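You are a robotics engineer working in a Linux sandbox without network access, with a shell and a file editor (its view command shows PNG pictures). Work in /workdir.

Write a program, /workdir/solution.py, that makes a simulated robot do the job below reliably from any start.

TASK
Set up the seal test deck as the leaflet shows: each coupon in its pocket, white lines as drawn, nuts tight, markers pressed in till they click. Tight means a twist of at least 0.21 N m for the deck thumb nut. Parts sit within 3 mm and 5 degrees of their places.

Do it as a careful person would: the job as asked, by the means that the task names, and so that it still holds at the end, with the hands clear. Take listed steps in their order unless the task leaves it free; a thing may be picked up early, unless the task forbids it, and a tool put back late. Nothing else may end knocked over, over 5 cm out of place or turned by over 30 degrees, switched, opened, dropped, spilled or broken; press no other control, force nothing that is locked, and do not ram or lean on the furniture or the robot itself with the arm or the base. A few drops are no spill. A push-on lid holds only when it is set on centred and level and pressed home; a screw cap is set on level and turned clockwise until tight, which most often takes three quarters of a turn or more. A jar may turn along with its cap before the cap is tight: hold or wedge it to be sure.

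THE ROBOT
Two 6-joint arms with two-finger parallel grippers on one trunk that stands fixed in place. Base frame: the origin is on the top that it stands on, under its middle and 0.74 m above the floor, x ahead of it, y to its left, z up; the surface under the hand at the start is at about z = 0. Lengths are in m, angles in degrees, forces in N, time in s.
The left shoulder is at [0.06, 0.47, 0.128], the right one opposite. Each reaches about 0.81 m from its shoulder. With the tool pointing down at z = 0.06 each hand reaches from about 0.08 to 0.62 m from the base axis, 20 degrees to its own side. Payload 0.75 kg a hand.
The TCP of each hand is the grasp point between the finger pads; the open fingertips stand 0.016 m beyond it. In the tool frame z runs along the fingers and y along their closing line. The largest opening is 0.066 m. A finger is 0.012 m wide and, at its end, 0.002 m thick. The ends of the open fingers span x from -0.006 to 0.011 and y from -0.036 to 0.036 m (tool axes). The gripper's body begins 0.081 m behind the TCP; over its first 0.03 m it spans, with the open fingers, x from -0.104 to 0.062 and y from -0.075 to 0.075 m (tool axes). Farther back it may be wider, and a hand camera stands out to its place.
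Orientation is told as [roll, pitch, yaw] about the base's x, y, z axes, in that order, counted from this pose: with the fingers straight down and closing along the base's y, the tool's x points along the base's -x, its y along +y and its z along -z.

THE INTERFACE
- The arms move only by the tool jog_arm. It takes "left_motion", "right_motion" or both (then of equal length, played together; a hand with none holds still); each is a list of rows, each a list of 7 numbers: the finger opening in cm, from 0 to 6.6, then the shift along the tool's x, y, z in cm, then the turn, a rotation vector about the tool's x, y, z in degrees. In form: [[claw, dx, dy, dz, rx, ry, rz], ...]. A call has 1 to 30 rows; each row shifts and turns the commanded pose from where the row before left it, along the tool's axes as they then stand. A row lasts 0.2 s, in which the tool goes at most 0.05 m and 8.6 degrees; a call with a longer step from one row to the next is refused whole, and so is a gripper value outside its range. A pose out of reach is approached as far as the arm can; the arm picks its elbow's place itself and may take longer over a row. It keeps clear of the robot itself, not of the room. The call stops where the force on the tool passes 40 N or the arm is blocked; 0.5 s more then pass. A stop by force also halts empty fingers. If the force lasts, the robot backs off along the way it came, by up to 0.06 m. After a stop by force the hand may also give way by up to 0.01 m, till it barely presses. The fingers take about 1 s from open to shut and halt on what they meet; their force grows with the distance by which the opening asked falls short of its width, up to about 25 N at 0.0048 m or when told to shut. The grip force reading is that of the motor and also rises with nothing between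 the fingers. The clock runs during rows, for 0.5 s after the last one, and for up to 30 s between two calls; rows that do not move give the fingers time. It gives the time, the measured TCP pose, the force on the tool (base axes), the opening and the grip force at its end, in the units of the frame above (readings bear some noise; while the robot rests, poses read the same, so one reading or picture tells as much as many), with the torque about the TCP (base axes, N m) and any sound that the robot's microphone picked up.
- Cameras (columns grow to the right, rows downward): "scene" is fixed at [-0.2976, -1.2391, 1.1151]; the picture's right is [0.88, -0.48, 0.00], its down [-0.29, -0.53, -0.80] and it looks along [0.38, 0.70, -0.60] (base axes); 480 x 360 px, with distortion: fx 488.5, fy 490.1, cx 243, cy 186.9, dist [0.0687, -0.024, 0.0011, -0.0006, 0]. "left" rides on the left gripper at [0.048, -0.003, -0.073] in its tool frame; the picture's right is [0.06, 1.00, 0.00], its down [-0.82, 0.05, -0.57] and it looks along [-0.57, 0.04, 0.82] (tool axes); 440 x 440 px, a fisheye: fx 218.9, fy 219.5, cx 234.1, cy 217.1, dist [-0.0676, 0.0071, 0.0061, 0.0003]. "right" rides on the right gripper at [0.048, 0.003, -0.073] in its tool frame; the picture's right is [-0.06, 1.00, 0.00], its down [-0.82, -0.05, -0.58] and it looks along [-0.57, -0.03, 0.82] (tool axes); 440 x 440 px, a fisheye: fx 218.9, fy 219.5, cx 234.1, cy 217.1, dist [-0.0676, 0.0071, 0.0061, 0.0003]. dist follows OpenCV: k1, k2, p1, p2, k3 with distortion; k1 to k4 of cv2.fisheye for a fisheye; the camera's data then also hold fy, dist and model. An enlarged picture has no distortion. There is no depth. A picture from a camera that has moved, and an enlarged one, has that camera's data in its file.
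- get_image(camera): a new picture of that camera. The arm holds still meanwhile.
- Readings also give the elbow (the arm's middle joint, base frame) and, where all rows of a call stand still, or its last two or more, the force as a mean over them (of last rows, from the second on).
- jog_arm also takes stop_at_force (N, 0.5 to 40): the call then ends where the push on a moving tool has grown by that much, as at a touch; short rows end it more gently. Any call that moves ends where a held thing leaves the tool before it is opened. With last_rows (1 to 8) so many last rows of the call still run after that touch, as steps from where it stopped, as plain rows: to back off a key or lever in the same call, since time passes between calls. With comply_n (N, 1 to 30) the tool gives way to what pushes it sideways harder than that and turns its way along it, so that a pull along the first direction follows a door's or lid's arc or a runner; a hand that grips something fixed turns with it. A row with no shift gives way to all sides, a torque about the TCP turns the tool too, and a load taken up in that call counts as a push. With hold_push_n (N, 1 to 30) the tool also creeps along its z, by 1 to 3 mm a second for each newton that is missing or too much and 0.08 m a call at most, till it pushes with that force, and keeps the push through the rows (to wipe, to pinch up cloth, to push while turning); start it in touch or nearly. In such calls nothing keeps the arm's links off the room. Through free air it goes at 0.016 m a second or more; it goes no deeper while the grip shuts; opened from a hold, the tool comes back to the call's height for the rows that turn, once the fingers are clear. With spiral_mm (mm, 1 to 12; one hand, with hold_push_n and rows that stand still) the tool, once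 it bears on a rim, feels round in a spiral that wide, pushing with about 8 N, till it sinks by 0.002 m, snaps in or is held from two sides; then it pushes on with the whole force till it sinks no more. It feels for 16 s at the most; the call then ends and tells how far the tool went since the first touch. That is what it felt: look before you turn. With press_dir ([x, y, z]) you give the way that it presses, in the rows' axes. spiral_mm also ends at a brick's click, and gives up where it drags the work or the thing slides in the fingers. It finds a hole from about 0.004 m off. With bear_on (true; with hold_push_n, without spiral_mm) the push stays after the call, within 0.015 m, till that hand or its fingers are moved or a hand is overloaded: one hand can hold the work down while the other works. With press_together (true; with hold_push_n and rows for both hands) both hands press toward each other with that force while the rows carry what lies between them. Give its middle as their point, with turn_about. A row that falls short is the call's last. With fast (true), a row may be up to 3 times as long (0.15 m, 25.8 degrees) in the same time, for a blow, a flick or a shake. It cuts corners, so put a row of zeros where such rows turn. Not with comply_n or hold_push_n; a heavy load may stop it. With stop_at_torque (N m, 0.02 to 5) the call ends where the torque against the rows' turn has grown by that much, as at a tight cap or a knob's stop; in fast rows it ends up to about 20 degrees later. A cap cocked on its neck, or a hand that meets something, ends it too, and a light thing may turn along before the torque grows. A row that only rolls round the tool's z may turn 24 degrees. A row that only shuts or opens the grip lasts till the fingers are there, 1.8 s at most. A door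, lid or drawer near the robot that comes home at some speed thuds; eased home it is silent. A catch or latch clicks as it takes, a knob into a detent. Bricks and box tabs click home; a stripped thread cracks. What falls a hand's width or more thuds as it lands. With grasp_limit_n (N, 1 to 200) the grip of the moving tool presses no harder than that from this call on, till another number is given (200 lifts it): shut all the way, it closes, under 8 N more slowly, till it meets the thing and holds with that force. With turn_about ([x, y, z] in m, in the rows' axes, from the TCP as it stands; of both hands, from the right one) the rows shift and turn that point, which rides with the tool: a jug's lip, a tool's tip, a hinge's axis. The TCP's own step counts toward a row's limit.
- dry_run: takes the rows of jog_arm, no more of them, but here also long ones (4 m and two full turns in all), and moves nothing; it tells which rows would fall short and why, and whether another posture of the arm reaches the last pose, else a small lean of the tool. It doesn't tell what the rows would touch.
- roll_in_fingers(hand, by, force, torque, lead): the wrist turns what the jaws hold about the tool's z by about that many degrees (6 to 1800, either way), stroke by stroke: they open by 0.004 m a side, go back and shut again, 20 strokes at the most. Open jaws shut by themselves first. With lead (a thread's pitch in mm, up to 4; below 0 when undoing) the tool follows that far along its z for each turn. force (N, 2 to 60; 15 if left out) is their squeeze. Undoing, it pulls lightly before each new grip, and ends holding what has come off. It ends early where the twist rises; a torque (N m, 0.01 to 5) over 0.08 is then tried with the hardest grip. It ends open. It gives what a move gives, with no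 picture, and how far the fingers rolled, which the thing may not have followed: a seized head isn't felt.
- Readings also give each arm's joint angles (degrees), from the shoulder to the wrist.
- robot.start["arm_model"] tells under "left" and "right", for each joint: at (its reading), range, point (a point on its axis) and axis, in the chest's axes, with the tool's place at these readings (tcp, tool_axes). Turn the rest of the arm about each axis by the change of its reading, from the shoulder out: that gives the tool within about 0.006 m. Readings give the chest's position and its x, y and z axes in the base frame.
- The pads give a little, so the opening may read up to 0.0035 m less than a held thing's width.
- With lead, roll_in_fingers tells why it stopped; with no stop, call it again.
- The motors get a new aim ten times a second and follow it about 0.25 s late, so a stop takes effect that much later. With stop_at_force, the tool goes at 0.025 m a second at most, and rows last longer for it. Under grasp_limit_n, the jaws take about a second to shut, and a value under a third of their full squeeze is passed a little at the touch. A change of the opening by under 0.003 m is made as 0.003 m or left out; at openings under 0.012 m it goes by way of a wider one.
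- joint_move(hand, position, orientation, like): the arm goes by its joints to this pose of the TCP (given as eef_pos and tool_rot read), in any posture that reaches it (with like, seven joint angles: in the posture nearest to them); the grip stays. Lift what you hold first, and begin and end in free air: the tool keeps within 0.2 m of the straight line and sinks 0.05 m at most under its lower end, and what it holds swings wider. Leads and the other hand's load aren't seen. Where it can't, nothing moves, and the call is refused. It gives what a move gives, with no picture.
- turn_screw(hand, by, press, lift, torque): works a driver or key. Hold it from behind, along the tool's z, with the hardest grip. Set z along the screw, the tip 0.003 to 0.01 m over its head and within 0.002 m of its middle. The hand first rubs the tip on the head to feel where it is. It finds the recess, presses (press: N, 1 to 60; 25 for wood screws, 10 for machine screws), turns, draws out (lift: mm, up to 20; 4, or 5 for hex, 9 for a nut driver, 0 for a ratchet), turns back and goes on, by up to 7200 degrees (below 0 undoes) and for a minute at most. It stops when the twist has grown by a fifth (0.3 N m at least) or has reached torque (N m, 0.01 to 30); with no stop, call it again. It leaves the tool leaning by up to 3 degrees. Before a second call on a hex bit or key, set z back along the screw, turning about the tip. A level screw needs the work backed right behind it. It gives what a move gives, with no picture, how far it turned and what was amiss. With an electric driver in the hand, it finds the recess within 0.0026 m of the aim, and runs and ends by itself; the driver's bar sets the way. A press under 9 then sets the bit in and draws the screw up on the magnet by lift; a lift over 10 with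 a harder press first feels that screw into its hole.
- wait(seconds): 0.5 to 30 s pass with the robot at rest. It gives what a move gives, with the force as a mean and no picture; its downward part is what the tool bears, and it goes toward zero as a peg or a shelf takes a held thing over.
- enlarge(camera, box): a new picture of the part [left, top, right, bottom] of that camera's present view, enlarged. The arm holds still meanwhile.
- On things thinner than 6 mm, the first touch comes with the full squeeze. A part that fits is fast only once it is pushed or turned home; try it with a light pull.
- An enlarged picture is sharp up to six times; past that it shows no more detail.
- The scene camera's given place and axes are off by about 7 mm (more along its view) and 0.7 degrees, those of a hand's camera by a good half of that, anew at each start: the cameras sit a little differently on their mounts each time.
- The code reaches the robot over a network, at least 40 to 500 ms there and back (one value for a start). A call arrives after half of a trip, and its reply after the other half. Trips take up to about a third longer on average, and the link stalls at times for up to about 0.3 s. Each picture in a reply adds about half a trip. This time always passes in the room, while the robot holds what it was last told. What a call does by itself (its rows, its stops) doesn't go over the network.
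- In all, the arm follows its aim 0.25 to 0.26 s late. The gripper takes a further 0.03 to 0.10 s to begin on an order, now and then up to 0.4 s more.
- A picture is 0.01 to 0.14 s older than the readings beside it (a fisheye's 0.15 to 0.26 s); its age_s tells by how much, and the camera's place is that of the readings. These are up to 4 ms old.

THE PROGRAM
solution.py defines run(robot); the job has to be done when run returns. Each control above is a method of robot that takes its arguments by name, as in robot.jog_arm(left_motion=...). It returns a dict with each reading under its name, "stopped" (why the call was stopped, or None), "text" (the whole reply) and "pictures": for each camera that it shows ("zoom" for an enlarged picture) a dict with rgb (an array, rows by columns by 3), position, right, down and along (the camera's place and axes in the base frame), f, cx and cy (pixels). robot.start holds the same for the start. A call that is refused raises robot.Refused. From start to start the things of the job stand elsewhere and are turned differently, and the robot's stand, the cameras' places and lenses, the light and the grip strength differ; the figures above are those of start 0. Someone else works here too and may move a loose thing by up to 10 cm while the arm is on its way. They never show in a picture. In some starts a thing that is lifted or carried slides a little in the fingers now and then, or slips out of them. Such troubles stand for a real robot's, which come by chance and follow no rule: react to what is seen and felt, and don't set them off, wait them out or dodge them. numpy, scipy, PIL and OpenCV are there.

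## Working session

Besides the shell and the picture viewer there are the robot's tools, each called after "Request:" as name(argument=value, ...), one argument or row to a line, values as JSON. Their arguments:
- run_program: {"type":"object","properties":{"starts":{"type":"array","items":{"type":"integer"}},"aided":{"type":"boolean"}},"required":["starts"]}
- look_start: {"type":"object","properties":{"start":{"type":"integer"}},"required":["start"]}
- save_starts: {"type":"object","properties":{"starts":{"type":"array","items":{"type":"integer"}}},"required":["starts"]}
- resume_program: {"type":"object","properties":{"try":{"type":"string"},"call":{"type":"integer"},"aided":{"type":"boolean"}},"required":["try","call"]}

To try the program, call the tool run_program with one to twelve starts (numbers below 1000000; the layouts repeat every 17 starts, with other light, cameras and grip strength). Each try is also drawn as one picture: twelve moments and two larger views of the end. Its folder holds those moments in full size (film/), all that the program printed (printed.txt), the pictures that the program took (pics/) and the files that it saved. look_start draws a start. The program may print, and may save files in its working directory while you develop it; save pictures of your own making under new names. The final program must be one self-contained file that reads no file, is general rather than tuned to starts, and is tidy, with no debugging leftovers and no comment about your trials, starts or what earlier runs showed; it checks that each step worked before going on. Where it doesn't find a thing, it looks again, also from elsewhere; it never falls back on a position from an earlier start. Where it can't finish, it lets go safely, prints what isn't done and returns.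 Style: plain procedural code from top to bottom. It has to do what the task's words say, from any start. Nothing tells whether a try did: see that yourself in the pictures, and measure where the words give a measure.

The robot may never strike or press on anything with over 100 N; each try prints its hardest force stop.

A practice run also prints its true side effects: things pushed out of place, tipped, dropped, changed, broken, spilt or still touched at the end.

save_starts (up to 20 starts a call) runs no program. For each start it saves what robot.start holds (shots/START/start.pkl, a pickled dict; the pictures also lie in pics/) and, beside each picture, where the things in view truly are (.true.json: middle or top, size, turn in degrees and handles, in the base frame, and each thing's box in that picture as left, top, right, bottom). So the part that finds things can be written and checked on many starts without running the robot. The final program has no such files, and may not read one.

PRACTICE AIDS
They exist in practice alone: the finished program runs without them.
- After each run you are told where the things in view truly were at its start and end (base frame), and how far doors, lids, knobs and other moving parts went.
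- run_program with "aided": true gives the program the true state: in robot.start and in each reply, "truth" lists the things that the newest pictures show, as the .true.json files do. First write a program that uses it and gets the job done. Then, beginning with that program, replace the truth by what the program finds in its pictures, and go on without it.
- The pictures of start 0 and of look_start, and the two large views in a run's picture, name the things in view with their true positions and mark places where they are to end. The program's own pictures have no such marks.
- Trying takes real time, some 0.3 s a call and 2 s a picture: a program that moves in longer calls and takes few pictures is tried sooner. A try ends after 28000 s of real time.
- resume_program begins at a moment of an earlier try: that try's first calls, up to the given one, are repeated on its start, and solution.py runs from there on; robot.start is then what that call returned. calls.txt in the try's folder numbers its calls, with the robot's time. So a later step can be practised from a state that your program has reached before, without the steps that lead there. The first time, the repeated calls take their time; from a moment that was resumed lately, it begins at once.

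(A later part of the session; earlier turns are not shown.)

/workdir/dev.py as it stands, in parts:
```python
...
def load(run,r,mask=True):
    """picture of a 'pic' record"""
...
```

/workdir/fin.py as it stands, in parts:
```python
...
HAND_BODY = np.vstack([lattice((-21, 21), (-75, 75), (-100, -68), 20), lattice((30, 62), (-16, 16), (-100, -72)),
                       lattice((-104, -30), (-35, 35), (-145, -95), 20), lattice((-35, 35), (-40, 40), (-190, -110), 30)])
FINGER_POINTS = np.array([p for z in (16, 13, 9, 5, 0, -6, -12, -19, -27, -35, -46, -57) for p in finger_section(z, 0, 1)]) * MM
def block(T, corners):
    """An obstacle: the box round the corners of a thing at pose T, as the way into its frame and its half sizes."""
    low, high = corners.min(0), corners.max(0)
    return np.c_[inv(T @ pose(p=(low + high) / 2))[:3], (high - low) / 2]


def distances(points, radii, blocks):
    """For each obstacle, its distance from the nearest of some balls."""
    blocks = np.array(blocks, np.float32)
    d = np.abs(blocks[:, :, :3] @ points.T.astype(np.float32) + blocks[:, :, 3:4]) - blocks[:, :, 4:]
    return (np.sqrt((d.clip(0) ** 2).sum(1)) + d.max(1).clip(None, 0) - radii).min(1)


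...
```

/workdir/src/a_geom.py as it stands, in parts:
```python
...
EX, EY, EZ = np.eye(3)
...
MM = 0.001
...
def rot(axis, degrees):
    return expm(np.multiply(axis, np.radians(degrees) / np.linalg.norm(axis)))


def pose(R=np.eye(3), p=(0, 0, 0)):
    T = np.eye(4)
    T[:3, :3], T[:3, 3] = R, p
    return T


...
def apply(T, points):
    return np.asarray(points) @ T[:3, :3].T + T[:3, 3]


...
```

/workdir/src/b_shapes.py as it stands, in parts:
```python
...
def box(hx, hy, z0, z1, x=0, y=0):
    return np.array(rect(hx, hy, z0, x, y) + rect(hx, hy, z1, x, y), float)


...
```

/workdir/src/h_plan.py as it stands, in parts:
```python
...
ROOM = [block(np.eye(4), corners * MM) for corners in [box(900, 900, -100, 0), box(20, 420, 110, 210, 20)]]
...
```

```bash
cd /workdir && cat src/b_shapes.py && cat src/m_main.py && cat an10.py t13.py t3.py
```

```text
from z_dev import *
# ---------------------------------------------------------------- shapes (mm)

def prism(outline, z0, z1):
    return np.array([(x, y, z) for x, y in outline for z in (z0, z1)], float)


def rect(hx, hy, z, x=0, y=0):
    return [(x - hx, y - hy, z), (x + hx, y - hy, z), (x + hx, y + hy, z), (x - hx, y + hy, z)]


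def box(hx, hy, z0, z1, x=0, y=0):
    return np.array(rect(hx, hy, z0, x, y) + rect(hx, hy, z1, x, y), float)


def extrude(profile, half):
    return np.array([(x, y, z) for x, z in profile for y in (-half, half)], float)


def lathe(profile, x=0, y=0, n=28):
    a = np.arange(n) * 2 * np.pi / n
    return np.vstack([np.c_[x + r * np.cos(a), y + r * np.sin(a), np.full(n, z)] for r, z in profile])


def arc(r, z, first, last, n=9):
    return [(r * np.cos(a), z + r * np.sin(a)) for a in np.radians(np.linspace(first, last, n))]


def rounded(hx, hy, r):
    return [(sx * (hx - r) + x, sy * (hy - r) + y)
            for k, (sx, sy) in enumerate([(1, 1), (-1, 1), (-1, -1), (1, -1)]) for x, y in arc(r, 0, 90 * k, 90 * k + 90, 5)]


def strokes(a, b, n1, n2, sharp, spacing):
    """Samples of one edge: place, direction, the normals of its two faces, whether it is a crease, weight."""
    length = np.linalg.norm(b - a)
    n = max(1, int(round(length / spacing)))
    places = a + (np.arange(n)[:, None] + 0.5) / n * (b - a)
    return np.c_[places * MM, np.tile(np.r_[unit(b - a), n1, n2, sharp, length / n / spacing], (n, 1))]


def shape(solids, drawings=(), spacing=2.0, **more):
    """A model made of convex solids (lists of corners) and of closed lines drawn on them (corners, normal)."""
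    edges, planes = [], []
    for corners in solids:
        hull = ConvexHull(corners)
        planes.append(np.unique(np.round(hull.equations, 6), axis=0) * [1, 1, 1, MM])
        for i, j in zip(*np.nonzero(hull.neighbors > np.arange(len(hull.neighbors))[:, None])):
            n1, n2 = hull.equations[i, :3], hull.equations[hull.neighbors[i, j], :3]
            if n1 @ n2 < 0.99999:
                edges.append(strokes(*corners[np.delete(hull.simplices[i], j)], n1, n2, n1 @ n2 < 0.88, spacing))
    for corners, normal in drawings:
        corners = np.array(corners, float)
        edges += [strokes(a, b, normal, normal, True, spacing) for a, b in zip(corners, np.roll(corners, 1, 0))]
    return dict(edges=np.vstack(edges), planes=planes, solids=[s * MM for s in solids], **more)


def resting_normals(corners, centre, turns):
    """The directions that point down when a thing lies on a face of its hull, one for each way of lying."""
    eq = ConvexHull(corners).equations
    heights = -(eq[:, :3] @ centre + eq[:, 3])
    feet = centre + eq[:, :3] * heights[:, None]
    found = []
    for k in np.argsort(heights):
        like = [rot(EZ, turn) @ eq[k, :3] for turn in np.arange(0, 360, 360 / (turns or 24))]
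        if (eq[:, :3] @ feet[k] + eq[:, 3]).max() < 0.01 and all(angle(a, b) > 30 for a in like for b in found):
            found.append(eq[k, :3])
    return found


def loose_part(kind, colour, turns, height, solids, drawings=(), spacing=2.0, white=()):
    """A part's model. It looks alike in so many turns about its z (0: in all); height is that of its centre of mass."""
    corners = np.vstack(solids)
    patches = solids[2:] if kind == "marker" else [outline for outline, _ in drawings if kind == "coupon"]
    return shape(solids, drawings, spacing, kind=kind, colour=colour, turns=turns, middle=EZ * height * MM,
                 hull=corners[ConvexHull(corners).vertices] * MM, rests=resting_normals(corners, EZ * height, turns),
                 white=np.reshape(white, (-1, 3)) * MM, white_patches=[np.array(patch) * MM for patch in patches])


def coupon(colour, turns, body, line=None):
    """A coupon; line gives x and z of both sides of its white line."""
    solids = [box(23, 23, 0.3, 7.3)] + body
    if line is None:
        return loose_part("coupon", colour, turns, 13, solids)
    x0, z0, x1, z1 = line
    outline = [(x0, -17, z0), (x1, -17, z1), (x1, 17, z1), (x0, 17, z0)]
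    return loose_part("coupon", colour, turns, 14, solids, [(outline, unit([z0 - z1, 0, x1 - x0]))],
                      white=[((x0 + x1) / 2, y, (z0 + z1) / 2) for y in range(-14, 15, 4)])


def profiled(profile):
    return extrude([(-17, 7.3), (17, 7.3)] + profile, 17)


def ring(r, z, normal, x=0, y=0):
    return lathe([(r, z)], x, y, 16), normal


MODELS = dict(
    ramp=coupon("red", 1, [profiled([(17, 39.6), (-17, 19.75)])], (12.5, 37.4, 16.5, 39.7)),
    dome=coupon("green", 4, [box(17, 17, 7.3, 19.3), lathe(arc(17, 19, 4, 89))]),
    barrel=coupon("yellow", 2, [profiled(arc(17, 20, 0, 180, 15))], (-2.25, 37.3, 2.25, 37.3)),
    step=coupon("purple", 1, [box(17, 17, 7.3, 23.6), box(8.5, 17, 23.6, 38, 8.5)], (11.5, 38.3, 16.25, 38.3)),
    flat=coupon("white", 4, [box(17, 17, 7.3, 30)]),
    groove=coupon("blue", 2, [extrude([(0, 7.3), (x, 7.3), (x, 36), (0, 22)], 17) for x in (17, -17)],
                  (-2.2, 24.3, 2.2, 24.3)),
    ridge=coupon("orange", 2, [profiled([(17, 24), (0, 38), (-17, 24)])], (-2.2, 38.4, 2.2, 38.4)),
    cone=coupon("pink", 4, [box(17, 17, 7.3, 19.5), lathe([(17, 19.5), (3, 38)])]),
    nut=loose_part("nut", "brass", 0, 18, [lathe([(8.1, 0), (8.1, 16)]), lathe([(14.1, 16), (14.1, 27)])],
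                   [ring(4.3, 26.2, EZ), ring(5.2, 27, EZ), ring(4.3, 0.8, -EZ), ring(5.2, 0, -EZ)], 1.5),
    marker=loose_part("marker", "black", 0, 30,
                      [lathe([(6.9, 7), (6.9, 34.6), (3.3, 41.5)]), lathe([(2.9, 0), (3.7, 1.5), (3.7, 7)], n=20),
                       lathe(arc(9.4, 48, -89, 89, 15))], (), 1.5, box(3, 3, 46, 52)),
    bar=loose_part("bar", "black", 2, 11, [prism(rounded(157, 15, 6), 0, 10), box(25, 6.7, 10, 52)], (), 3.0))

# The bar's long edges say nothing of where it lies lengthwise, so they weigh less than its ends and its grip.
for edge in MODELS["bar"]["edges"]:
    edge[13] *= 0.3 if abs(edge[3]) > 0.99 and edge[2] < 0.0125 else 2

# The deck's frame has x away from its label and y to the left.
DECK_FEET, DECK_TOP, POCKET_FLOOR = 2, 18, 10
POCKETS = [(x, y) for x in (34, -34) for y in (87, 29, -29, -87)]
STUDS = [(0, 142), (0, -142)]
MARKER_HOLES = [(54, 142), (-54, -142)]
LABEL_X = -69
HOLE_RIMS = [ring(r, z, EZ, x, y) for x, y in MARKER_HOLES for r, z in ((5.3, DECK_TOP), (4.4, 17.1))]
HOLES = shape([], HOLE_RIMS, 1.0)
DECK = shape([prism(rounded(78, 165, 6.5), -DECK_FEET, 17.7)] + [lathe([(4, 18), (4, 38), (3, 39)], x, y, 16) for x, y in STUDS],
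             [(rect(6, 55, 18.3, LABEL_X), EZ)]
             + [(rect(h, h, z, x, y), EZ) for x, y in POCKETS for h, z in ((24.6, DECK_TOP), (23.4, 16.8), (23.4, POCKET_FLOOR))]
             + HOLE_RIMS, 3.0, kind="deck")

FURNITURE = dict(
    left_board=shape([box(130, 120, 0, 8)] + [lathe([(10, 8), (10, 22)], x, -84.5, 12) for x in (61, -39.5)]
                     + [lathe([(4, 8), (4, 17)], -80, y, 8) for y in (1, 72)], (), 6),
    right_board=shape([box(130, 120, 0, 8), box(90, 9, 8, 16, 0, -85)], (), 6),
    hose_board=shape([box(153, 107, 0, 8), box(134, 86, 8, 21, 7, -8)], (), 6),
    tote=shape([np.array(rect(146, 103.5, 0) + rect(150, 107.5, 90))], [(rect(146, 103.5, 90), EZ)], 6),
    leaflet=shape([np.array(rect(96.5, 210, 0) + rect(1, 210, 265))], (), 6))

# A finger in the tool frame, section by section: z, least and greatest x, inner and outer face from half the opening.
FINGER = np.array([[16, -1.5, 8.4, 0, 1.4], [-35.15, -19.4, 18.9, 4.84, 23.1], [-46, -30, 30, 5, 32], [-68, -22, 22, 0, 34]])
from k_fit import *
# ---------------------------------------------------------------- the job

def next_move(world, arms, spare, goal):
    """The best move of any of the spare parts and that part, or None twice. A part that lies at the goal has to go first."""
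    spare = [part for part in spare if part["T"] is not None]
    spare = [part for part in spare if np.linalg.norm(middle(part) - goal[:3, 3]) < 0.06] or spare
    moves = [(plan(world, arms, part, goal), part) for part in spare]
    return min((item for item in moves if item[0] is not None), key=lambda item: item[0]["cost"], default=(None, None))


def carry_out(world, arms, name, goal):
    """Brings a part of this name to its pose on the deck. Tells whether it is there."""
    spare = [part for part in world["parts"] if part["name"] == name and not part["done"]]
    part, searches = None, 0
    for _ in range(30):
        save_state(world, arms, name)  #DEV
        lost = part is not None and part["T"] is None
        move, part = (None, None) if lost else next_move(world, arms, spare, world["deck"] @ goal)
        if move is None:
            if searches == 6:
                break
            for other in [] if lost else spare:
                other["T"] = None
            survey(world, arms, varied(TABLE_VIEWS + DECK_VIEWS[::3], searches % 3))
            searches += 1
            continue
        arm = move["arm"]
        log("=== ", name, arm["hand"], "final" if move["final"] else "relay", round(move["cost"], 1), "lean", round(angle((move["T"] @ move["grasp"]["in_part"])[:3, 2], -EZ)), "grasp", move["index"])  #DEV
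        use(world, arms, arm)
        if not pick_up(world, move, part):
            continue
        glide(arm, over(arm, tool(arm), 0.025), 0.012)
        if not move["final"]:
            set_down(world, arm, [move["target"]])
            continue
        save_state(world, arms, name + " held")  #DEV
        if fit_held(world, arms, arm, goal):
            part.update(done=True, T=world["deck"] @ goal)
            return True
    return False


def set_up_deck(world, arms):
    """Finds everything and goes through the leaflet's steps, as far as they succeed."""
    if world["deck"] is None:  #DEV
        use(world, arms, None)  #DEDENT
    for attempt in range(3):
        if world["deck"] is None:
            world["deck"], pics = calibrate(arms, varied(DECK_VIEWS, attempt), obstacles(world))
    if world["deck"] is None:
        print("The deck was not found.")
        return
    if world["furniture"] is None:  #DEV
        survey(world, arms, TABLE_VIEWS, pics)  #DEDENT
    for name, goal in STEPS[sum(part["done"] for part in world["parts"]):]:  #DEV
    #FINAL for name, goal in STEPS:
        if not carry_out(world, arms, name, goal):
            break


def run(robot):
    robot = Spy(robot)  #DEV
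    parts = [dict(name=name, model=MODELS[name], T=None, pics=[], in_hand=False, done=False, tight=name != "nut",
                  doubts=np.zeros(2 * len(GRASPS[MODELS[name]["kind"]]))) for name, _ in STEPS]
    world = dict(deck=None, furniture=None, parts=parts)
    if RESUME:  #DEV
        world, arms = load_state(robot, MODELS, GRASPS)  #DEV
    else:  #DEV
        arms = {hand: new_arm(robot, hand) for hand in HANDS}  #DEDENT
    try:
        set_up_deck(world, arms)
    except robot.Refused as refusal:
        print("The robot refused a call:", refusal)
    for arm in arms.values():
        if arm["held"] is not None:
            set_aside(world, arm)
    use(world, arms, None)
    for part in world["parts"]:
        if not (part["done"] and part["tight"]):
            print("Not done: the", part["name"], "is not", "tight." if part["done"] else "in its place.")
    log("wall", time.time() - DEV["t0"])  #DEV
from dev import *
from m_main import *
from scipy.optimize import minimize
S=pickle.load(open('dryT.pkl','rb'))+[s[:5]+(0.066,) for s in pickle.load(open('dryS.pkl','rb'))]
y=np.array([s[0] for s in S]); new=np.arange(len(S))<1454
Ts=np.array([s[4] for s in S]); side=np.array([s[1] for s in S]); M=np.c_[np.ones(len(S)),side,np.ones(len(S))]
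def rep(d,name):
    print(name,'missed',(y&(d>0)).sum(),'>5',(y&(d>0.005)).sum(),'>10',(y&(d>0.01)).sum(),'>20',(y&(d>0.02)).sum(),'| false',(~y&(d<0)).sum(),'<-10',(~y&(d<-0.01)).sum(),'<-20',(~y&(d<-0.02)).sum(),'of',y.sum(),(~y).sum())
def pts(s):
    f=FINGER_POINTS+EY*s[5]/2
    return np.vstack([apply(s[4],np.vstack([f,f*[1,-1,1],HAND_BODY])),np.linspace(s[3],s[2],8)])
P=np.array([pts(s) for s in S]); rad=np.repeat([0,0.008,0.045],[2*len(FINGER_POINTS),len(HAND_BODY),8])
rep(np.array([distances(p,rad,ROOM[1:]).min() for p in P]),'now')
P=(P*M[:,None]).astype(np.float32)[:,::2]; rad=rad[::2].astype(np.float32)
rs=np.linalg.norm(P[:,:,:2]-np.float32([0.055,0.47]),axis=2); rp=np.linalg.norm(P[:,:,:2],axis=2); X,Y,Z=P.transpose(2,0,1)
def bx(*d):
    d=np.array(d); return np.sqrt((d.clip(0)**2).sum(0))+d.max(0).clip(None,0)
rest=(np.minimum(bx(rs-0.115,Z-0.03),bx(rs-0.07,Z-0.13))-rad).min(1)
def parts(p):
    x0,z0,z1,r1,zc,r0,h0=np.float32(p)
    return np.array([(bx(X-x0,Y-0.42,z0-Z,Z-z1)-rad).min(1),(bx(rp-r1,zc-Z)-rad).min(1),(bx(rp-r0,Z-h0)-rad).min(1),rest])
def loss(p):
    d=parts(p).min(0); return np.mean(np.logaddexp(0,np.where(y,d,-d)/0.004).clip(None,5))
for p0 in ([.04,.11,.21,.118,.1,.06,.1],):
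    r=minimize(loss,p0,method='Powell',options=dict(maxfev=350,xtol=1e-3,direc=np.eye(7)*0.02)); D=parts(r.x); d=D.min(0)
    print(np.round(r.x,3),round(r.fun,3)); rep(d,'fit')
    for k in range(4):
        m=(D.argmin(0)==k)&new; print(k,m.sum(),'bad d',np.percentile(d[m&y],[5,50,95]).round(3) if (m&y).any() else None)
# spheres along the tool's axis
def cap(p,a,b): 
    t=np.clip((p-a)@(b-a)/((b-a)@(b-a)),0,1); return np.linalg.norm(p-a-t[...,None]*(b-a),axis=-1)
for i in np.nonzero(y&(d>0.012)&new)[0][:15]: print(np.round(d[i],3),D[:,i].argmin(),np.round(Ts[i][:3,3]*M[i],3),np.round(Ts[i][:3,2]*M[i],2),np.round(Ts[i][:3,0]*M[i],2))
from dev import *
from m_main import *
import e_ways
cases=pickle.load(open('carry.pkl','rb'))
got=[]
def fake(arm,way,speed=0.03,**k): got.append(way); return True
e_ways.follow=fake
H=[]
for run,call,w,arm,T in cases:
    got.clear(); blocks=obstacles(w); t0=time.time(); e_ways.travel(arm,T,blocks); dt=time.time()-t0; way=got[0]
    way=np.vstack([np.linspace(a,b,2+int(np.abs(b-a).max()/4)) for a,b in zip(way,way[1:])])
    P=np.array([fk(arm,q)[:3,3] for q in way]); H.append(P[:,2].max())
    if P[:,2].max()>0.15:
        load=apply(arm['held']['in_tool'],arm['held']['model']['edges'][::12,:3]); out=[]
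        for h in (0.08,0.12,0.16,0.2):
            a,b=raised(arm,tool(arm),h),raised(arm,T,h)
            c=np.array([clearances(arm,q,arm['width'],blocks,load) for q in np.linspace(a,b,30)])
            i,j=np.unravel_index(c.argmin(),c.shape); out.append('%d@%d:%d'%(j,i,c.min()/MM))
        print(run,call,arm['hand'][0],arm['held']['part']['name'],'top %.3f'%P[:,2].max(),np.round(P[0]/MM),np.round(P[-1]/MM),'turn',np.round(way[-1]-way[0])[[0,3,5]],out,len(blocks),'%.2fs'%dt)
print(len(H),np.percentile(H,[10,50,75,90,95,100]))
from data import *
from h_plan import *
D=pickle.load(open('data.pkl','rb')); FO=pickle.load(open('found.pkl','rb')); REF=pickle.load(open('ref.pkl','rb'))
def world_of(run):
    world,out=FO[run]; world=dict(world); parts=[]
    src=[(r[0],r[1]) for r in REF[run]]
    if len(src)<13: src=[(n,T) for n,T,s in out]
    for n,T in src:
        if n=='bar': T=[o[1] for o in out if o[0]=='bar'][0]
        parts.append(dict(name=n,model=MODELS[n],T=T,done=False,doubts=0))
    world['parts']=parts
    for a in D[run]['arms'].values(): a['q']=ik(a,parking(a))
    return world,D[run]['arms']
def one(run):
    world,arms=world_of(run); o=[]; t0=time.time()
    for n,g in STEPS:
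        goal=world['deck']@g
        part=min([p for p in world['parts'] if p['name']==n and not p['done']],key=lambda p:np.linalg.norm(p['T'][:3,3]-goal[:3,3])); w=n[:4]+':'
        for k in range(4):
            m=plan(world,arms,part,goal)
            if m is None: w+='NONE'; break
            P=m['T']@m['grasp']['in_part']
            w+='%s%d'%(m['arm']['hand'][0].upper(),angle(P[:3,2],-EZ))+('(%.1f/%.1f)'%(m['pick'],m['cost']) if m['cost']>4 and k==0 else '')
            part['T']=m['target']
            if m['final']: break
        part['T']=goal; part['done']=True; o.append(w)
    print(run[-2:],' '.join(o),'%.0fs'%(time.time()-t0),flush=True)
if __name__=='__main__':
    from multiprocessing import Pool
    runs=[r for r in RUNS if len(sys.argv)<2 or r[-2:] in sys.argv[1:]]
    with Pool(2) as p: p.map(one,runs,1)
```

```bash
cd /workdir && export OMP_NUM_THREADS=1 OPENBLAS_NUM_THREADS=1 && cp -r src old/src_1240 && cat > an11.py <<'E'
from dev import *
from m_main import *
S=pickle.load(open('dryT.pkl','rb'))+[s[:5]+(0.066,) for s in pickle.load(open('dryS.pkl','rb'))]
y=np.array([s[0] for s in S]); new=np.arange(len(S))<1454
Ts=np.array([s[4] for s in S])
def rep(d,name,m=None):
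    m=np.ones(len(d),bool) if m is None else m
    yy=y[m]; d=d[m]
    print(name,'missed',(yy&(d>0)).sum(),'>5',(yy&(d>0.005)).sum(),'>10',(yy&(d>0.01)).sum(),'>20',(yy&(d>0.02)).sum(),'| false',(~yy&(d<0)).sum(),'<-10',(~yy&(d<-0.01)).sum(),'<-20',(~yy&(d<-0.02)).sum(),'of',yy.sum(),(~yy).sum())
def pts(s):
    f=FINGER_POINTS+EY*s[5]/2
    return np.vstack([apply(s[4],np.vstack([f,f*[1,-1,1],HAND_BODY])),np.linspace(s[3],s[2],8)])
P=np.array([pts(s) for s in S]); rad=np.repeat([0,0.008,0.045],[2*len(FINGER_POINTS),len(HAND_BODY),8])
low=Ts[:,2,3]<0.05
def test(B,name):
    d=np.array([distances(p,rad,B).min() for p in P]); rep(d,name); rep(d,'   low',low&new)
test(ROOM[1:],'now')
def col(r,z0,z1):
    return [block(pose(rot(EZ,t)),box(r,r*0.414,z0,z1)*MM) for t in (0,45,90,135)]
for r1,z,r0 in ((118,40,70),(118,60,70),(118,80,70),(118,60,80),(118,100,70)):
    test([ROOM[1]]+col(r1,z,600)+col(r0,0,z)+ROOM[6:],str((r1,z,r0)))
E
python3 an11.py; cat src/i_survey.py
```

```text
now missed 77 >5 39 >10 21 >20 5 | false 915 <-10 758 <-20 594 of 992 2537
   low missed 15 >5 10 >10 4 >20 1 | false 613 <-10 551 <-20 455 of 463 665
(118, 40, 70) missed 77 >5 39 >10 21 >20 5 | false 913 <-10 753 <-20 588 of 992 2537
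   low missed 15 >5 10 >10 4 >20 1 | false 611 <-10 546 <-20 449 of 463 665
(118, 60, 70) missed 77 >5 39 >10 21 >20 5 | false 912 <-10 750 <-20 585 of 992 2537
   low missed 15 >5 10 >10 4 >20 1 | false 610 <-10 543 <-20 446 of 463 665
(118, 80, 70) missed 77 >5 39 >10 21 >20 5 | false 910 <-10 750 <-20 583 of 992 2537
   low missed 15 >5 10 >10 4 >20 1 | false 608 <-10 543 <-20 444 of 463 665
(118, 60, 80) missed 77 >5 39 >10 21 >20 5 | false 912 <-10 750 <-20 585 of 992 2537
   low missed 15 >5 10 >10 4 >20 1 | false 610 <-10 543 <-20 446 of 463 665
(118, 100, 70) missed 77 >5 39 >10 22 >20 5 | false 907 <-10 746 <-20 572 of 992 2537
   low missed 15 >5 10 >10 5 >20 1 | false 605 <-10 539 <-20 435 of 463 665
from h_plan import *
# ---------------------------------------------------------------- keeping track of the parts

TABLE_VIEWS = [((0.27, 0.22, 0.22), -20, -10), ((0.21, 0.22, 0.22), -120, 0), ((0.32, 0.38, 0.22), -160, 10),
               ((0.40, 0.32, 0.22), -90, -10), ((0.45, 0.27, 0.22), 20, 10), ((0.38, 0.40, 0.22), 90, 5),
               ((0.49, 0.42, 0.21), -25, 0), ((0.30, 0.40, 0.22), 0, -15)]
LIKELY = 0.45


def middle(part):
    return apply(part["T"], part["model"]["middle"])


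def known(world, without=None):
    return [(part["model"], part["T"]) for part in world["parts"] if part["T"] is not None and part is not without]


def find_missing(world, pics):
    """Looks in the pictures for the parts whose place isn't known, the plainest to see first."""
    def difficulty(part):
        return (part["model"]["colour"] not in COLOURS) + (part["model"]["kind"] != "coupon")

    view = mosaic(pics, 0.02)
    for part in sorted(world["parts"], key=difficulty):
        if part["T"] is None and not part["in_hand"]:
            found = search(world, part["model"], pics, view, known(world))
            if found and found[0][1] > LIKELY:
                part["T"] = found[0][0]
                part["doubts"] *= 0
                part["pics"] = showing(part["model"], middle(part), pics, tall_things(world), 4)
                seen(part["name"], part["T"], [], found[0][1])  #DEV
            log("find", part["name"], [(np.round(T[:3, 3] / MM).tolist(), round(angle(T[:3, 2], EZ)), round(s, 2)) for T, s in found[:2]])  #DEV


def use(world, arms, arm):
    """Clears the way for one hand by parking the other."""
    for other in arms.values():
        if other is not arm and np.linalg.norm(tool(other)[:3, 3] - parking(other)[:3, 3]) > 0.03:
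            travel(other, parking(other), obstacles(world) + ([] if arm is None else arm_blocks(arm)))


def survey(world, arms, views, pics=()):
    """Looks the table over with both hands, for the furniture and for missing parts."""
    pics = list(pics)
    for arm in arms.values():
        use(world, arms, arm)
        pics += tour(arm, views, obstacles(world))
    use(world, arms, None)
    if world["furniture"] is None:
        world["furniture"] = find_furniture(pics, world["deck"])
    find_missing(world, pics)


def nearest_variant(model, T, like):
    """Of the poses in which a part looks as at T, the one turned most like another."""
    if not model["turns"]:
        return pose(swing(like[:3, 2], T[:3, 2]) @ like[:3, :3], T[:3, 3])
    return max(variants(model, T), key=lambda P: P[:3, 0] @ like[:3, 0])


def close_ups(arm, model, T, wide):
    """Enlarged pictures of a part at pose T, then the wide one that was just taken."""
    regions = [model["hull"]]
    if model["kind"] == "bar":
        regions = [model["solids"][1]] + [box(17, 17, 0, 12, x) * MM for x in (140, -140)]
    return [pic for pic in [enlarge(arm, wide, apply(T, points), 0.01) for points in regions] if pic is not None] + [wide]


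def at_rest(world, model, T):
    """A round part's pose tipped into its nearest way of lying, if it is near that and its support is level; else None."""
    down = -T[2, :3]
    rest = min([rot(EZ, heading(down) - heading(rest)) @ rest for rest in model["rests"]], key=lambda rest: angle(rest, down))
    centre = apply(T, model["middle"])
    T = pose(swing(T[:3, :3] @ rest, -EZ), centre) @ shifted(T, -centre)
    corners = apply(T, model["hull"])
    floors = {ground(world, p) for p in corners[corners[:, 2] < corners[:, 2].min() + 0.001][::3]}
    return T if angle(rest, down) < 17 and len(floors) == 1 and corners[:, 2].min() < floors.pop() + 0.004 else None


def grounded(world, model, T, eye):
    """The pose of a part that seems to hover, moved away from the eye toward its support: pictures tell distance least well."""
    hover = min(p[2] - ground(world, p) for p in apply(T, model["hull"][::3])) - 0.0015
    return shifted(T, unit(T[:3, 3] - eye) * np.clip(hover, 0, 0.005))


def neighbours(world, place, radius, without=None):
    return [(model, T) for model, T in known(world, without) if np.linalg.norm(T[:3, 3] - place) < radius]


def inspect(world, arm, part, loose=True):
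    """Looks at a part from where the hand stands and notes its pose; its place is forgotten if it isn't seen."""
    model, before, pics = part["model"], part["T"], [look(arm)]
    cover = neighbours(world, before[:3, 3], 0.17, part)
    crops = cropped(model, middle(part), pics)
    T, score = best_fit(world, model, [before], crops, (8, 5, 3, 1.5, 1), belief(6, 6), cover) if crops else (None, 0)
    if score < 0.75:
        found = search(world, model, pics, mosaic(pics, 0.02), known(world, part))
        T, score = max(found + [(T, score + 0.08)], key=lambda item: item[1])
    if score > 0.3:
        pics = close_ups(arm, model, T, pics[0])
        crops = cropped(model, apply(T, model["middle"]), pics)
    if score > 0.3 and crops:
        if np.linalg.norm(apply(T, model["middle"]) - middle(part)) > 0.008:
            part["pics"] = []
        part["pics"] = crops[-1:] + part["pics"][:4]
        T, score = refine(world, part, T, crops, cover, loose)
        seen(part["name"], T, crops, score)  #DEV
    log("inspect", part["name"], round(score, 2), None if T is None else (np.round(gap(before, nearest_variant(model, T, before))[:3] / MM, 1).tolist(), "turned %.1f tilt %.1f" % (turn_between(model, T, before), angle(T[:3, 2], EZ))))  #DEV
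    unmoved = score > 0.33 and np.linalg.norm(apply(T, model["middle"]) - middle(part)) < 0.004
    part["T"] = nearest_variant(model, T, before) if unmoved or score > LIKELY else None
    return pics


def refine(world, part, T, crops, cover, loose):
    """A part's pose and score from close pictures. Its tilt is taken from all views of it, or from how it must lie."""
    model = part["model"]
    if model["kind"] == "coupon":
        starts = [T @ pose(rot(EZ, turn)) for turn in range(0, 360 // model["turns"], 90)]
        return best_fit(world, model, starts, crops, (6, 4, 2, 1.5), belief(6, 6), cover)
    if model["kind"] == "bar":
        starts = [T] + [pose(rot(EZ, heading(T[:3, 0])) @ rot(EX, tilt), T[:3, 3]) for tilt in (0, 10, -10, 20, -20)]
        T = best_fit(world, model, starts, crops + part["pics"][1:], (5, 3, 2, 1), belief(6, 6), cover)[0]
        return best_fit(world, model, [T], crops, (3, 2, 1.5), belief(3, 1), cover)
    starts = [T, recognise(world, model, apply(T, model["middle"]), crops[-1:])[0]] if loose else [T]
    T = best_fit(world, model, [T for T in starts if T is not None], crops, (6, 4, 2, 1.5), belief(6, 8), cover)[0]
    starts = [nudged(T, np.r_[0, 0, 0, 0.15 * axis]) for axis in (0 * EZ, EX, -EX, EY, -EY)]
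    T = best_fit(world, model, starts, part["pics"], (4, 2, 1), belief(6, 10), cover)[0]
    T, score = best_fit(world, model, [T], crops, (6, 4, 2, 1.5), belief(4, 0.3), cover)
    if loose:
        T = grounded(world, model, T, crops[0]["T"][:3, 3])
    lying = at_rest(world, model, T) if loose else None
    if lying is not None:
        lying, rest_score = best_fit(world, model, [lying], crops, (4, 2, 1.5), belief(4, (0.05, 0.05, 3)), cover)
        if rest_score > score - 0.12:
            return grounded(world, model, lying, crops[0]["T"][:3, 3]), rest_score
    return T, score
```

```bash
cd /workdir && export OMP_NUM_THREADS=1 OPENBLAS_NUM_THREADS=1 && cat ed.py && grep -n "travel(" src/*.py && grep -n "ROOM\|UNSEEN\|blocks\[" src/*.py && python3 t13.py | tail -50
```

```text
def sub(f,a,b,c=1):
    p='/workdir/src/'+f+'.py' if '.' not in f else '/workdir/'+f
    s=open(p).read(); assert s.count(a)>=1,(f,a); open(p,'w').write(s.replace(a,b) if c==0 else s.replace(a,b,c))
def swap(f,name,text):
    """replaces a whole top-level function"""
    import re
    p='/workdir/src/'+f+'.py'; s=open(p).read()
    m=re.search(r'^def %s\(.*?(?=^\S|\Z)'%name,s,flags=re.M|re.S); assert m,(f,name)
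    end=m.end(); tail=s[end:]
    open(p,'w').write(s[:m.start()]+(text.strip('\n')+'\n'+('\n\n' if tail else '') if text.strip() else '')+tail)
src/e_ways.py:49:def travel(arm, T, blocks):
src/f_calib.py:132:        travel(arm, pose(tool_axes(arm["side"] * yaw, lean), np.multiply(place, [1, arm["side"], 1])), blocks)
src/f_calib.py:147:        travel(arm, parking(arm), blocks)
src/i_survey.py:39:            travel(other, parking(other), obstacles(world) + ([] if arm is None else arm_blocks(arm)))
src/j_move.py:49:    if not passable(arm, way) or not travel(arm, over(arm, T, 0.06), obstacles(world)):
src/j_move.py:167:        travel(arm, shifted(T, EZ * 0.02) @ inv(held["in_tool"]), obstacles(world))
src/k_fit.py:39:    aside = T is not None and travel(other, T, obstacles(world) + arm_blocks(arm))
src/k_fit.py:53:        if cost == np.inf or not travel(arm, lifted(arm, T, height), obstacles(world)) or not holding(arm):
src/k_fit.py:209:            travel(arm, over(arm, turned, 0.02), obstacles(world))
src/k_fit.py:243:        travel(arm, lifted(arm, T, 0.03), obstacles(world))
src/x_collect.py:10:    for h in HANDS: travel(arms[h], parking(arms[h]), blocks)
src/x_collect.py:17:            travel(arm, pose(tool_axes(arm["side"] * yaw, lean), np.array(p) * [1, arm["side"], 1]), blocks)
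src/x_collect.py:20:            travel(arm, pose(tool_axes(-35, 35), [0.37, 0.05, 0.16]), blocks)
src/x_collect.py:33:                travel(arm, V[0], blocks)
src/x_collect.py:36:        travel(arm, parking(arm), blocks)
src/x_sysid.py:6:    for h in HANDS: travel(arms[h], parking(arms[h]), blocks)
src/x_sysid.py:10:        travel(arm, pose(tool_axes(-40 * arm["side"]), [0.36, 0.05 * arm["side"], 0.1]), blocks)
src/x_sysid.py:23:        travel(arm, parking(arm), blocks)
src/x_try.py:6:        travel(arm, parking(arm), ROOM + UNSEEN)
src/e_ways.py:24:    d = np.abs(blocks[:, :, :3] @ points.T.astype(np.float32) + blocks[:, :, 3:4]) - blocks[:, :, 4:]
src/e_ways.py:91:                clear = distances(target - np.outer(np.arange(0.015, distance, 0.005), sight), 0, blocks[:-1]).min()
src/h_plan.py:33:ROOM = [block(np.eye(4), corners * MM) for corners in [box(900, 900, -100, 0), box(20, 420, 110, 210, 20)]]
src/h_plan.py:34:ROOM += [block(pose(rot(EZ, turn), place), corners * MM) for turn in (0, 45) for place, corners in
src/h_plan.py:36:ROOM += [block(pose(rot(EZ, turn), (0.055, y, 0)), corners * MM) for turn in (0, 45) for y in (0.47, -0.47)
src/h_plan.py:38:UNSEEN = [block(np.eye(4), corners * MM) for corners in (box(900, 900, 0, 75), box(170, 200, 0, 120, 360, -570))]
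src/h_plan.py:39:UNSEEN += [block(pose(rot(EY, 20), [0.52, 0, 0]), box(100, 340, 0, 285, 100) * MM)]
src/h_plan.py:45:        return ROOM + UNSEEN
src/h_plan.py:48:    return ROOM + [block(T, corners) for model, T in things for corners in model["solids"]] + [
src/h_plan.py:89:        rooms = [min(0.08, distances(p[None], 0, blocks[1:]).min()) - 0.1 * np.abs(p[:2] - (0.22, y)).sum() for p in places]
src/h_plan.py:100:                if distances(apply(T, model["edges"][::10, :3]), 0, blocks[1:]).min() > 0.012:
src/j_move.py:16:        outside = np.sort(clearances(arm, ik(arm, T), opening, blocks[1:]))[:2].clip(None, 0.011).mean()
src/j_move.py:139:    for pic in tour(arm, DECK_VIEWS, obstacles(world) + UNSEEN):
src/x_collect.py:3:ROOM = [block(np.eye(4), b * MM) for b in (box(900, 900, -100, 0), box(60, 60, 0, 600), box(125, 125, 0, 60, 40, 470), box(125, 125, 0, 60, 40, -470))]
src/x_collect.py:4:UNSEEN = [block(np.eye(4), b * MM) for b in (box(900, 900, 0, 75), box(170, 200, 0, 120, 360, -570))] + [block(pose(rot(EY, 20), [0.52, 0, 0]), box(100, 340, 0, 285, 100) * MM)]
src/x_collect.py:9:    blocks = ROOM + UNSEEN
src/x_collect.py:31:                V = viewpoints(arm, c, 0.2 if "bar" not in t["name"] else 0.27, ROOM + [block(pose(p=[0.52,deck[1,3],0]),box(100,260,0,270,100)*MM)] + UNSEEN[:2], np.arange(0, 360, 30))
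src/x_try.py:6:        travel(arm, parking(arm), ROOM + UNSEEN)
53 284 l cone top 0.190 [525. 267.  59.] [332. -98.  67.] turn [-37. -14.  51.] ['60@7:-21', '60@6:-9', '60@6:6', '60@6:40'] 62 0.02s
53 313 r bar top 0.165 [ 362. -410.   89.] [373. -17. 110.] turn [ 44.  -0. 139.] ['32@29:14', '32@29:24', '21@0:63', '17@0:80'] 63 0.05s
53 580 r nut top 0.288 [200. -63.  58.] [ 361. -157.   89.] turn [ -25.   -0. -170.] ['50@18:6', '5@0:20', '5@0:20', '5@0:20'] 63 0.01s
53 829 r marker top 0.299 [194.  63.  49.] [ 298. -146.   59.] turn [ 11. -85.  51.] ['2@21:-1', '2@21:-1', '2@21:0', '2@22:0'] 62 0.02s
54 84 l ramp top 0.206 [584. 308.  55.] [394.  64.  66.] turn [-34.   1. -77.] ['61@13:-20', '61@12:-12', '61@9:-2', '61@10:23'] 63 0.03s
54 290 r bar top 0.165 [ 334. -420.   89.] [361. -22. 110.] turn [ 46.   0. 136.] ['9@0:13', '32@29:24', '17@0:45', '17@0:54'] 63 0.05s
54 512 r nut top 0.287 [196. -62.  57.] [ 361. -163.   88.] turn [ -26.    0. -177.] ['50@18:6', '5@0:15', '5@0:15', '5@0:15'] 63 0.01s
54 707 r marker top 0.282 [196. -61.  52.] [ 297. -157.   59.] turn [ 11. -68. 100.] ['5@17:3', '5@17:3', '2@17:2', '2@16:0'] 62 0.02s
55 360 l cone top 0.227 [513. 261.  57.] [353. -84.  65.] turn [-43.  12. -36.] ['60@8:-28', '60@7:-18', '60@6:-4', '60@6:13'] 62 0.02s
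55 392 r bar top 0.151 [ 365. -405.   88.] [385.  -5. 110.] turn [ 42.   4. 131.] ['50@15:-6', '47@18:20', '61@19:51', '61@18:67'] 63 0.04s
55 617 r nut top 0.290 [197. -65.  59.] [ 389. -143.   87.] turn [ -26.   -0. -178.] ['50@20:8', '5@0:18', '5@0:18', '5@0:18'] 63 0.02s
55 823 r marker top 0.297 [197.  60.  46.] [ 325. -140.   59.] turn [  9. -89.  46.] ['0@14:4', '2@19:14', '2@19:15', '2@19:16'] 62 0.03s
56 83 l ramp top 0.223 [619. 314.  53.] [426.  72.  67.] turn [ -36.   12. -184.] ['61@16:-33', '61@15:-28', '61@15:-15', '61@14:18'] 63 0.05s
56 223 r groove top 0.211 [ 441. -362.   61.] [358.  59.  66.] turn [ 44.   6. 119.] ['60@14:-14', '60@13:-6', '60@12:5', '60@12:24'] 62 0.05s
56 283 l cone top 0.230 [488. 248.  59.] [371. -98.  64.] turn [-41.  13. -75.] ['60@9:-22', '60@8:-10', '60@7:0', '60@7:19'] 62 0.03s
56 315 r bar top 0.152 [ 357. -426.   88.] [399. -20. 110.] turn [ 43.   6. 131.] ['47@18:-2', '47@19:21', '61@21:40', '61@20:52'] 63 0.04s
57 222 r groove top 0.177 [ 464. -394.   63.] [354.  32.  67.] turn [  43.   14. -163.] ['60@12:0', '60@12:12', '60@12:25', '60@12:49'] 62 0.05s
57 307 r cone top 0.289 [208.  10.  57.] [ 348. -139.   66.] turn [ -24.    0. -112.] ['47@26:4', '2@0:20', '2@0:20', '2@0:20'] 62 0.01s
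57 337 r bar top 0.155 [ 368. -457.   87.] [385. -60. 110.] turn [ 49.  -0. 141.] ['50@15:13', '32@29:24', '17@0:61', '17@0:69'] 63 0.05s
57 545 r nut top 0.287 [198. -62.  57.] [ 380. -201.   88.] turn [ -31.    0. -179.] ['50@18:7', '5@0:17', '5@0:17', '5@0:17'] 63 0.01s
57 687 l marker top 0.164 [388. 178.  54.] [444.  90.  71.] turn [  26. -104.   46.] ['18@21:-8', '54@22:-3', '54@19:25', '54@18:61'] 62 0.04s
57 744 r marker top 0.299 [196.  58.  48.] [ 317. -192.   58.] turn [  7. -89.  50.] ['0@14:7', '5@19:13', '2@19:14', '5@20:15'] 62 0.03s
58 80 l ramp top 0.196 [477. 426.  63.] [420. 124.  67.] turn [-38.  -0.  30.] ['61@12:-8', '61@12:4', '61@12:18', '61@11:35'] 63 0.02s
58 111 r dome top 0.151 [ 384. -283.   60.] [420.  60.  64.] turn [ 27.  10. 111.] ['44@10:-5', '60@14:19', '60@13:30', '60@12:53'] 62 0.03s
58 320 r bar top 0.161 [ 399. -363.   90.] [386.  38. 109.] turn [ 41.   4. 119.] ['37@20:-8', '50@15:-2', '21@0:38', '21@0:71'] 63 0.04s
58 507 r nut top 0.288 [200. -63.  55.] [ 387. -101.   88.] turn [ -22.   -0. -172.] ['50@20:12', '5@0:19', '5@0:19', '5@0:19'] 63 0.01s
58 710 r marker top 0.294 [200. 147.  44.] [323. -96.  59.] turn [  0. -68. -26.] ['4@18:3', '4@18:6', '2@19:8', '4@2:10'] 62 0.01s
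59 83 l ramp top 0.227 [617. 290.  57.] [438.  67.  67.] turn [-33.  12. 188.] ['61@16:-68', '61@10:-51', '61@8:-34', '61@9:-3'] 63 0.04s
59 261 l cone top 0.194 [432. 367.  63.] [375. -96.  64.] turn [-54.   9. -87.] ['60@13:-15', '60@13:-1', '60@12:9', '60@12:34'] 62 0.04s
59 672 l marker top 0.165 [553. 406.  51.] [454. 133.  64.] turn [-31. -48. 177.] ['60@22:4', '60@22:15', '60@21:24', '60@16:44'] 62 0.08s
60 255 r ridge top 0.282 [  78. -184.   57.] [348. -47.  66.] turn [-13.  -4.  27.] ['1@0:-7', '1@0:-7', '1@0:-2', '1@0:4'] 63 0.02s
60 316 r ridge top 0.282 [  75. -188.   56.] [348. -47.  66.] turn [-13.  -5.  28.] ['1@0:-10', '1@0:-10', '1@0:-5', '1@0:2'] 63 0.02s
60 344 l cone top 0.172 [432. 230.  62.] [349. -93.  66.] turn [ -33.    2. -111.] ['32@13:-8', '60@6:8', '60@5:25', '60@4:42'] 62 0.03s
60 378 r bar top 0.167 [ 360. -400.   89.] [382. -14. 111.] turn [ 42.  -0. 132.] ['32@29:14', '32@29:23', '61@18:54', '61@18:83'] 63 0.05s
60 677 r nut top 0.286 [199. -62.  55.] [ 383. -154.   88.] turn [-27.   1. -87.] ['50@19:7', '2@0:17', '2@0:17', '2@0:17'] 63 0.01s
60 877 l marker top 0.239 [482. 288.  48.] [435. 139.  63.] turn [ -9. -53. 152.] ['60@10:-22', '60@10:-20', '60@9:-10', '60@9:3'] 62 0.05s
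60 927 r marker top 0.296 [195.  58.  45.] [ 320. -149.   59.] turn [  9. -89.  47.] ['0@14:4', '2@19:11', '2@19:12', '2@20:13'] 62 0.03s
61 137 l dome top 0.285 [201. -27.  55.] [429. 114.  66.] turn [ 30.   1. 120.] ['2@0:14', '2@0:14', '2@0:14', '2@0:14'] 62 0.01s
61 292 l groove top 0.289 [203. -32.  56.] [362. 172.  67.] turn [ 30.  -1. 120.] ['42@27:12', '2@0:12', '2@0:12', '2@0:12'] 62 0.01s
61 354 l groove top 0.286 [201. -28.  52.] [362. 172.  68.] turn [ 30.  -1. 119.] ['42@27:10', '2@0:12', '2@0:12', '2@0:12'] 62 0.01s
61 410 l cone top 0.198 [479. 381.  61.] [361.   4.  67.] turn [ -45.   -0. -236.] ['60@11:-9', '60@11:3', '60@11:18', '60@10:43'] 62 0.06s
61 441 r bar top 0.198 [ 266. -365.   80.] [388.  88. 113.] turn [ 30. -25. -66.] ['15@0:1', '21@0:9', '21@0:23', '5@29:34'] 63 0.02s
61 485 l nut top 0.213 [587. 459.  53.] [396. 231.  86.] turn [-34.   1.  70.] ['61@10:-35', '61@10:-27', '61@10:-13', '61@9:25'] 63 0.03s
61 756 r nut top 0.286 [199. -43.  55.] [395. -55.  88.] turn [ -21.   -0. -156.] ['2@0:17', '2@0:17', '2@0:17', '2@0:17'] 63 0.01s
61 1026 r marker top 0.296 [220.  56.  46.] [331. -48.  59.] turn [ 14. -86.  39.] ['0@15:1', '5@29:13', '5@29:12', '5@29:12'] 62 0.13s
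62 181 r step top 0.157 [ 471. -322.   64.] [414. -99.  66.] turn [ 26.   0. 177.] ['60@13:1', '60@13:15', '60@13:28', '60@13:44'] 62 0.04s
62 330 r bar top 0.163 [ 373. -408.   88.] [378. -12. 110.] turn [ 44.   0. 133.] ['32@29:14', '32@29:24', '61@18:61', '21@0:85'] 63 0.05s
62 727 r nut top 0.290 [201. -61.  60.] [ 381. -152.   87.] turn [ -26.    0. -177.] ['50@19:7', '5@0:19', '5@0:19', '5@0:19'] 63 0.01s
62 943 r marker top 0.298 [197.  60.  48.] [ 317. -149.   58.] turn [ 10. -89.  47.] ['0@14:5', '2@20:9', '2@20:9', '2@20:11'] 62 0.03s
283 [0.1071 0.1316 0.1918 0.286  0.2944 0.3114]
```

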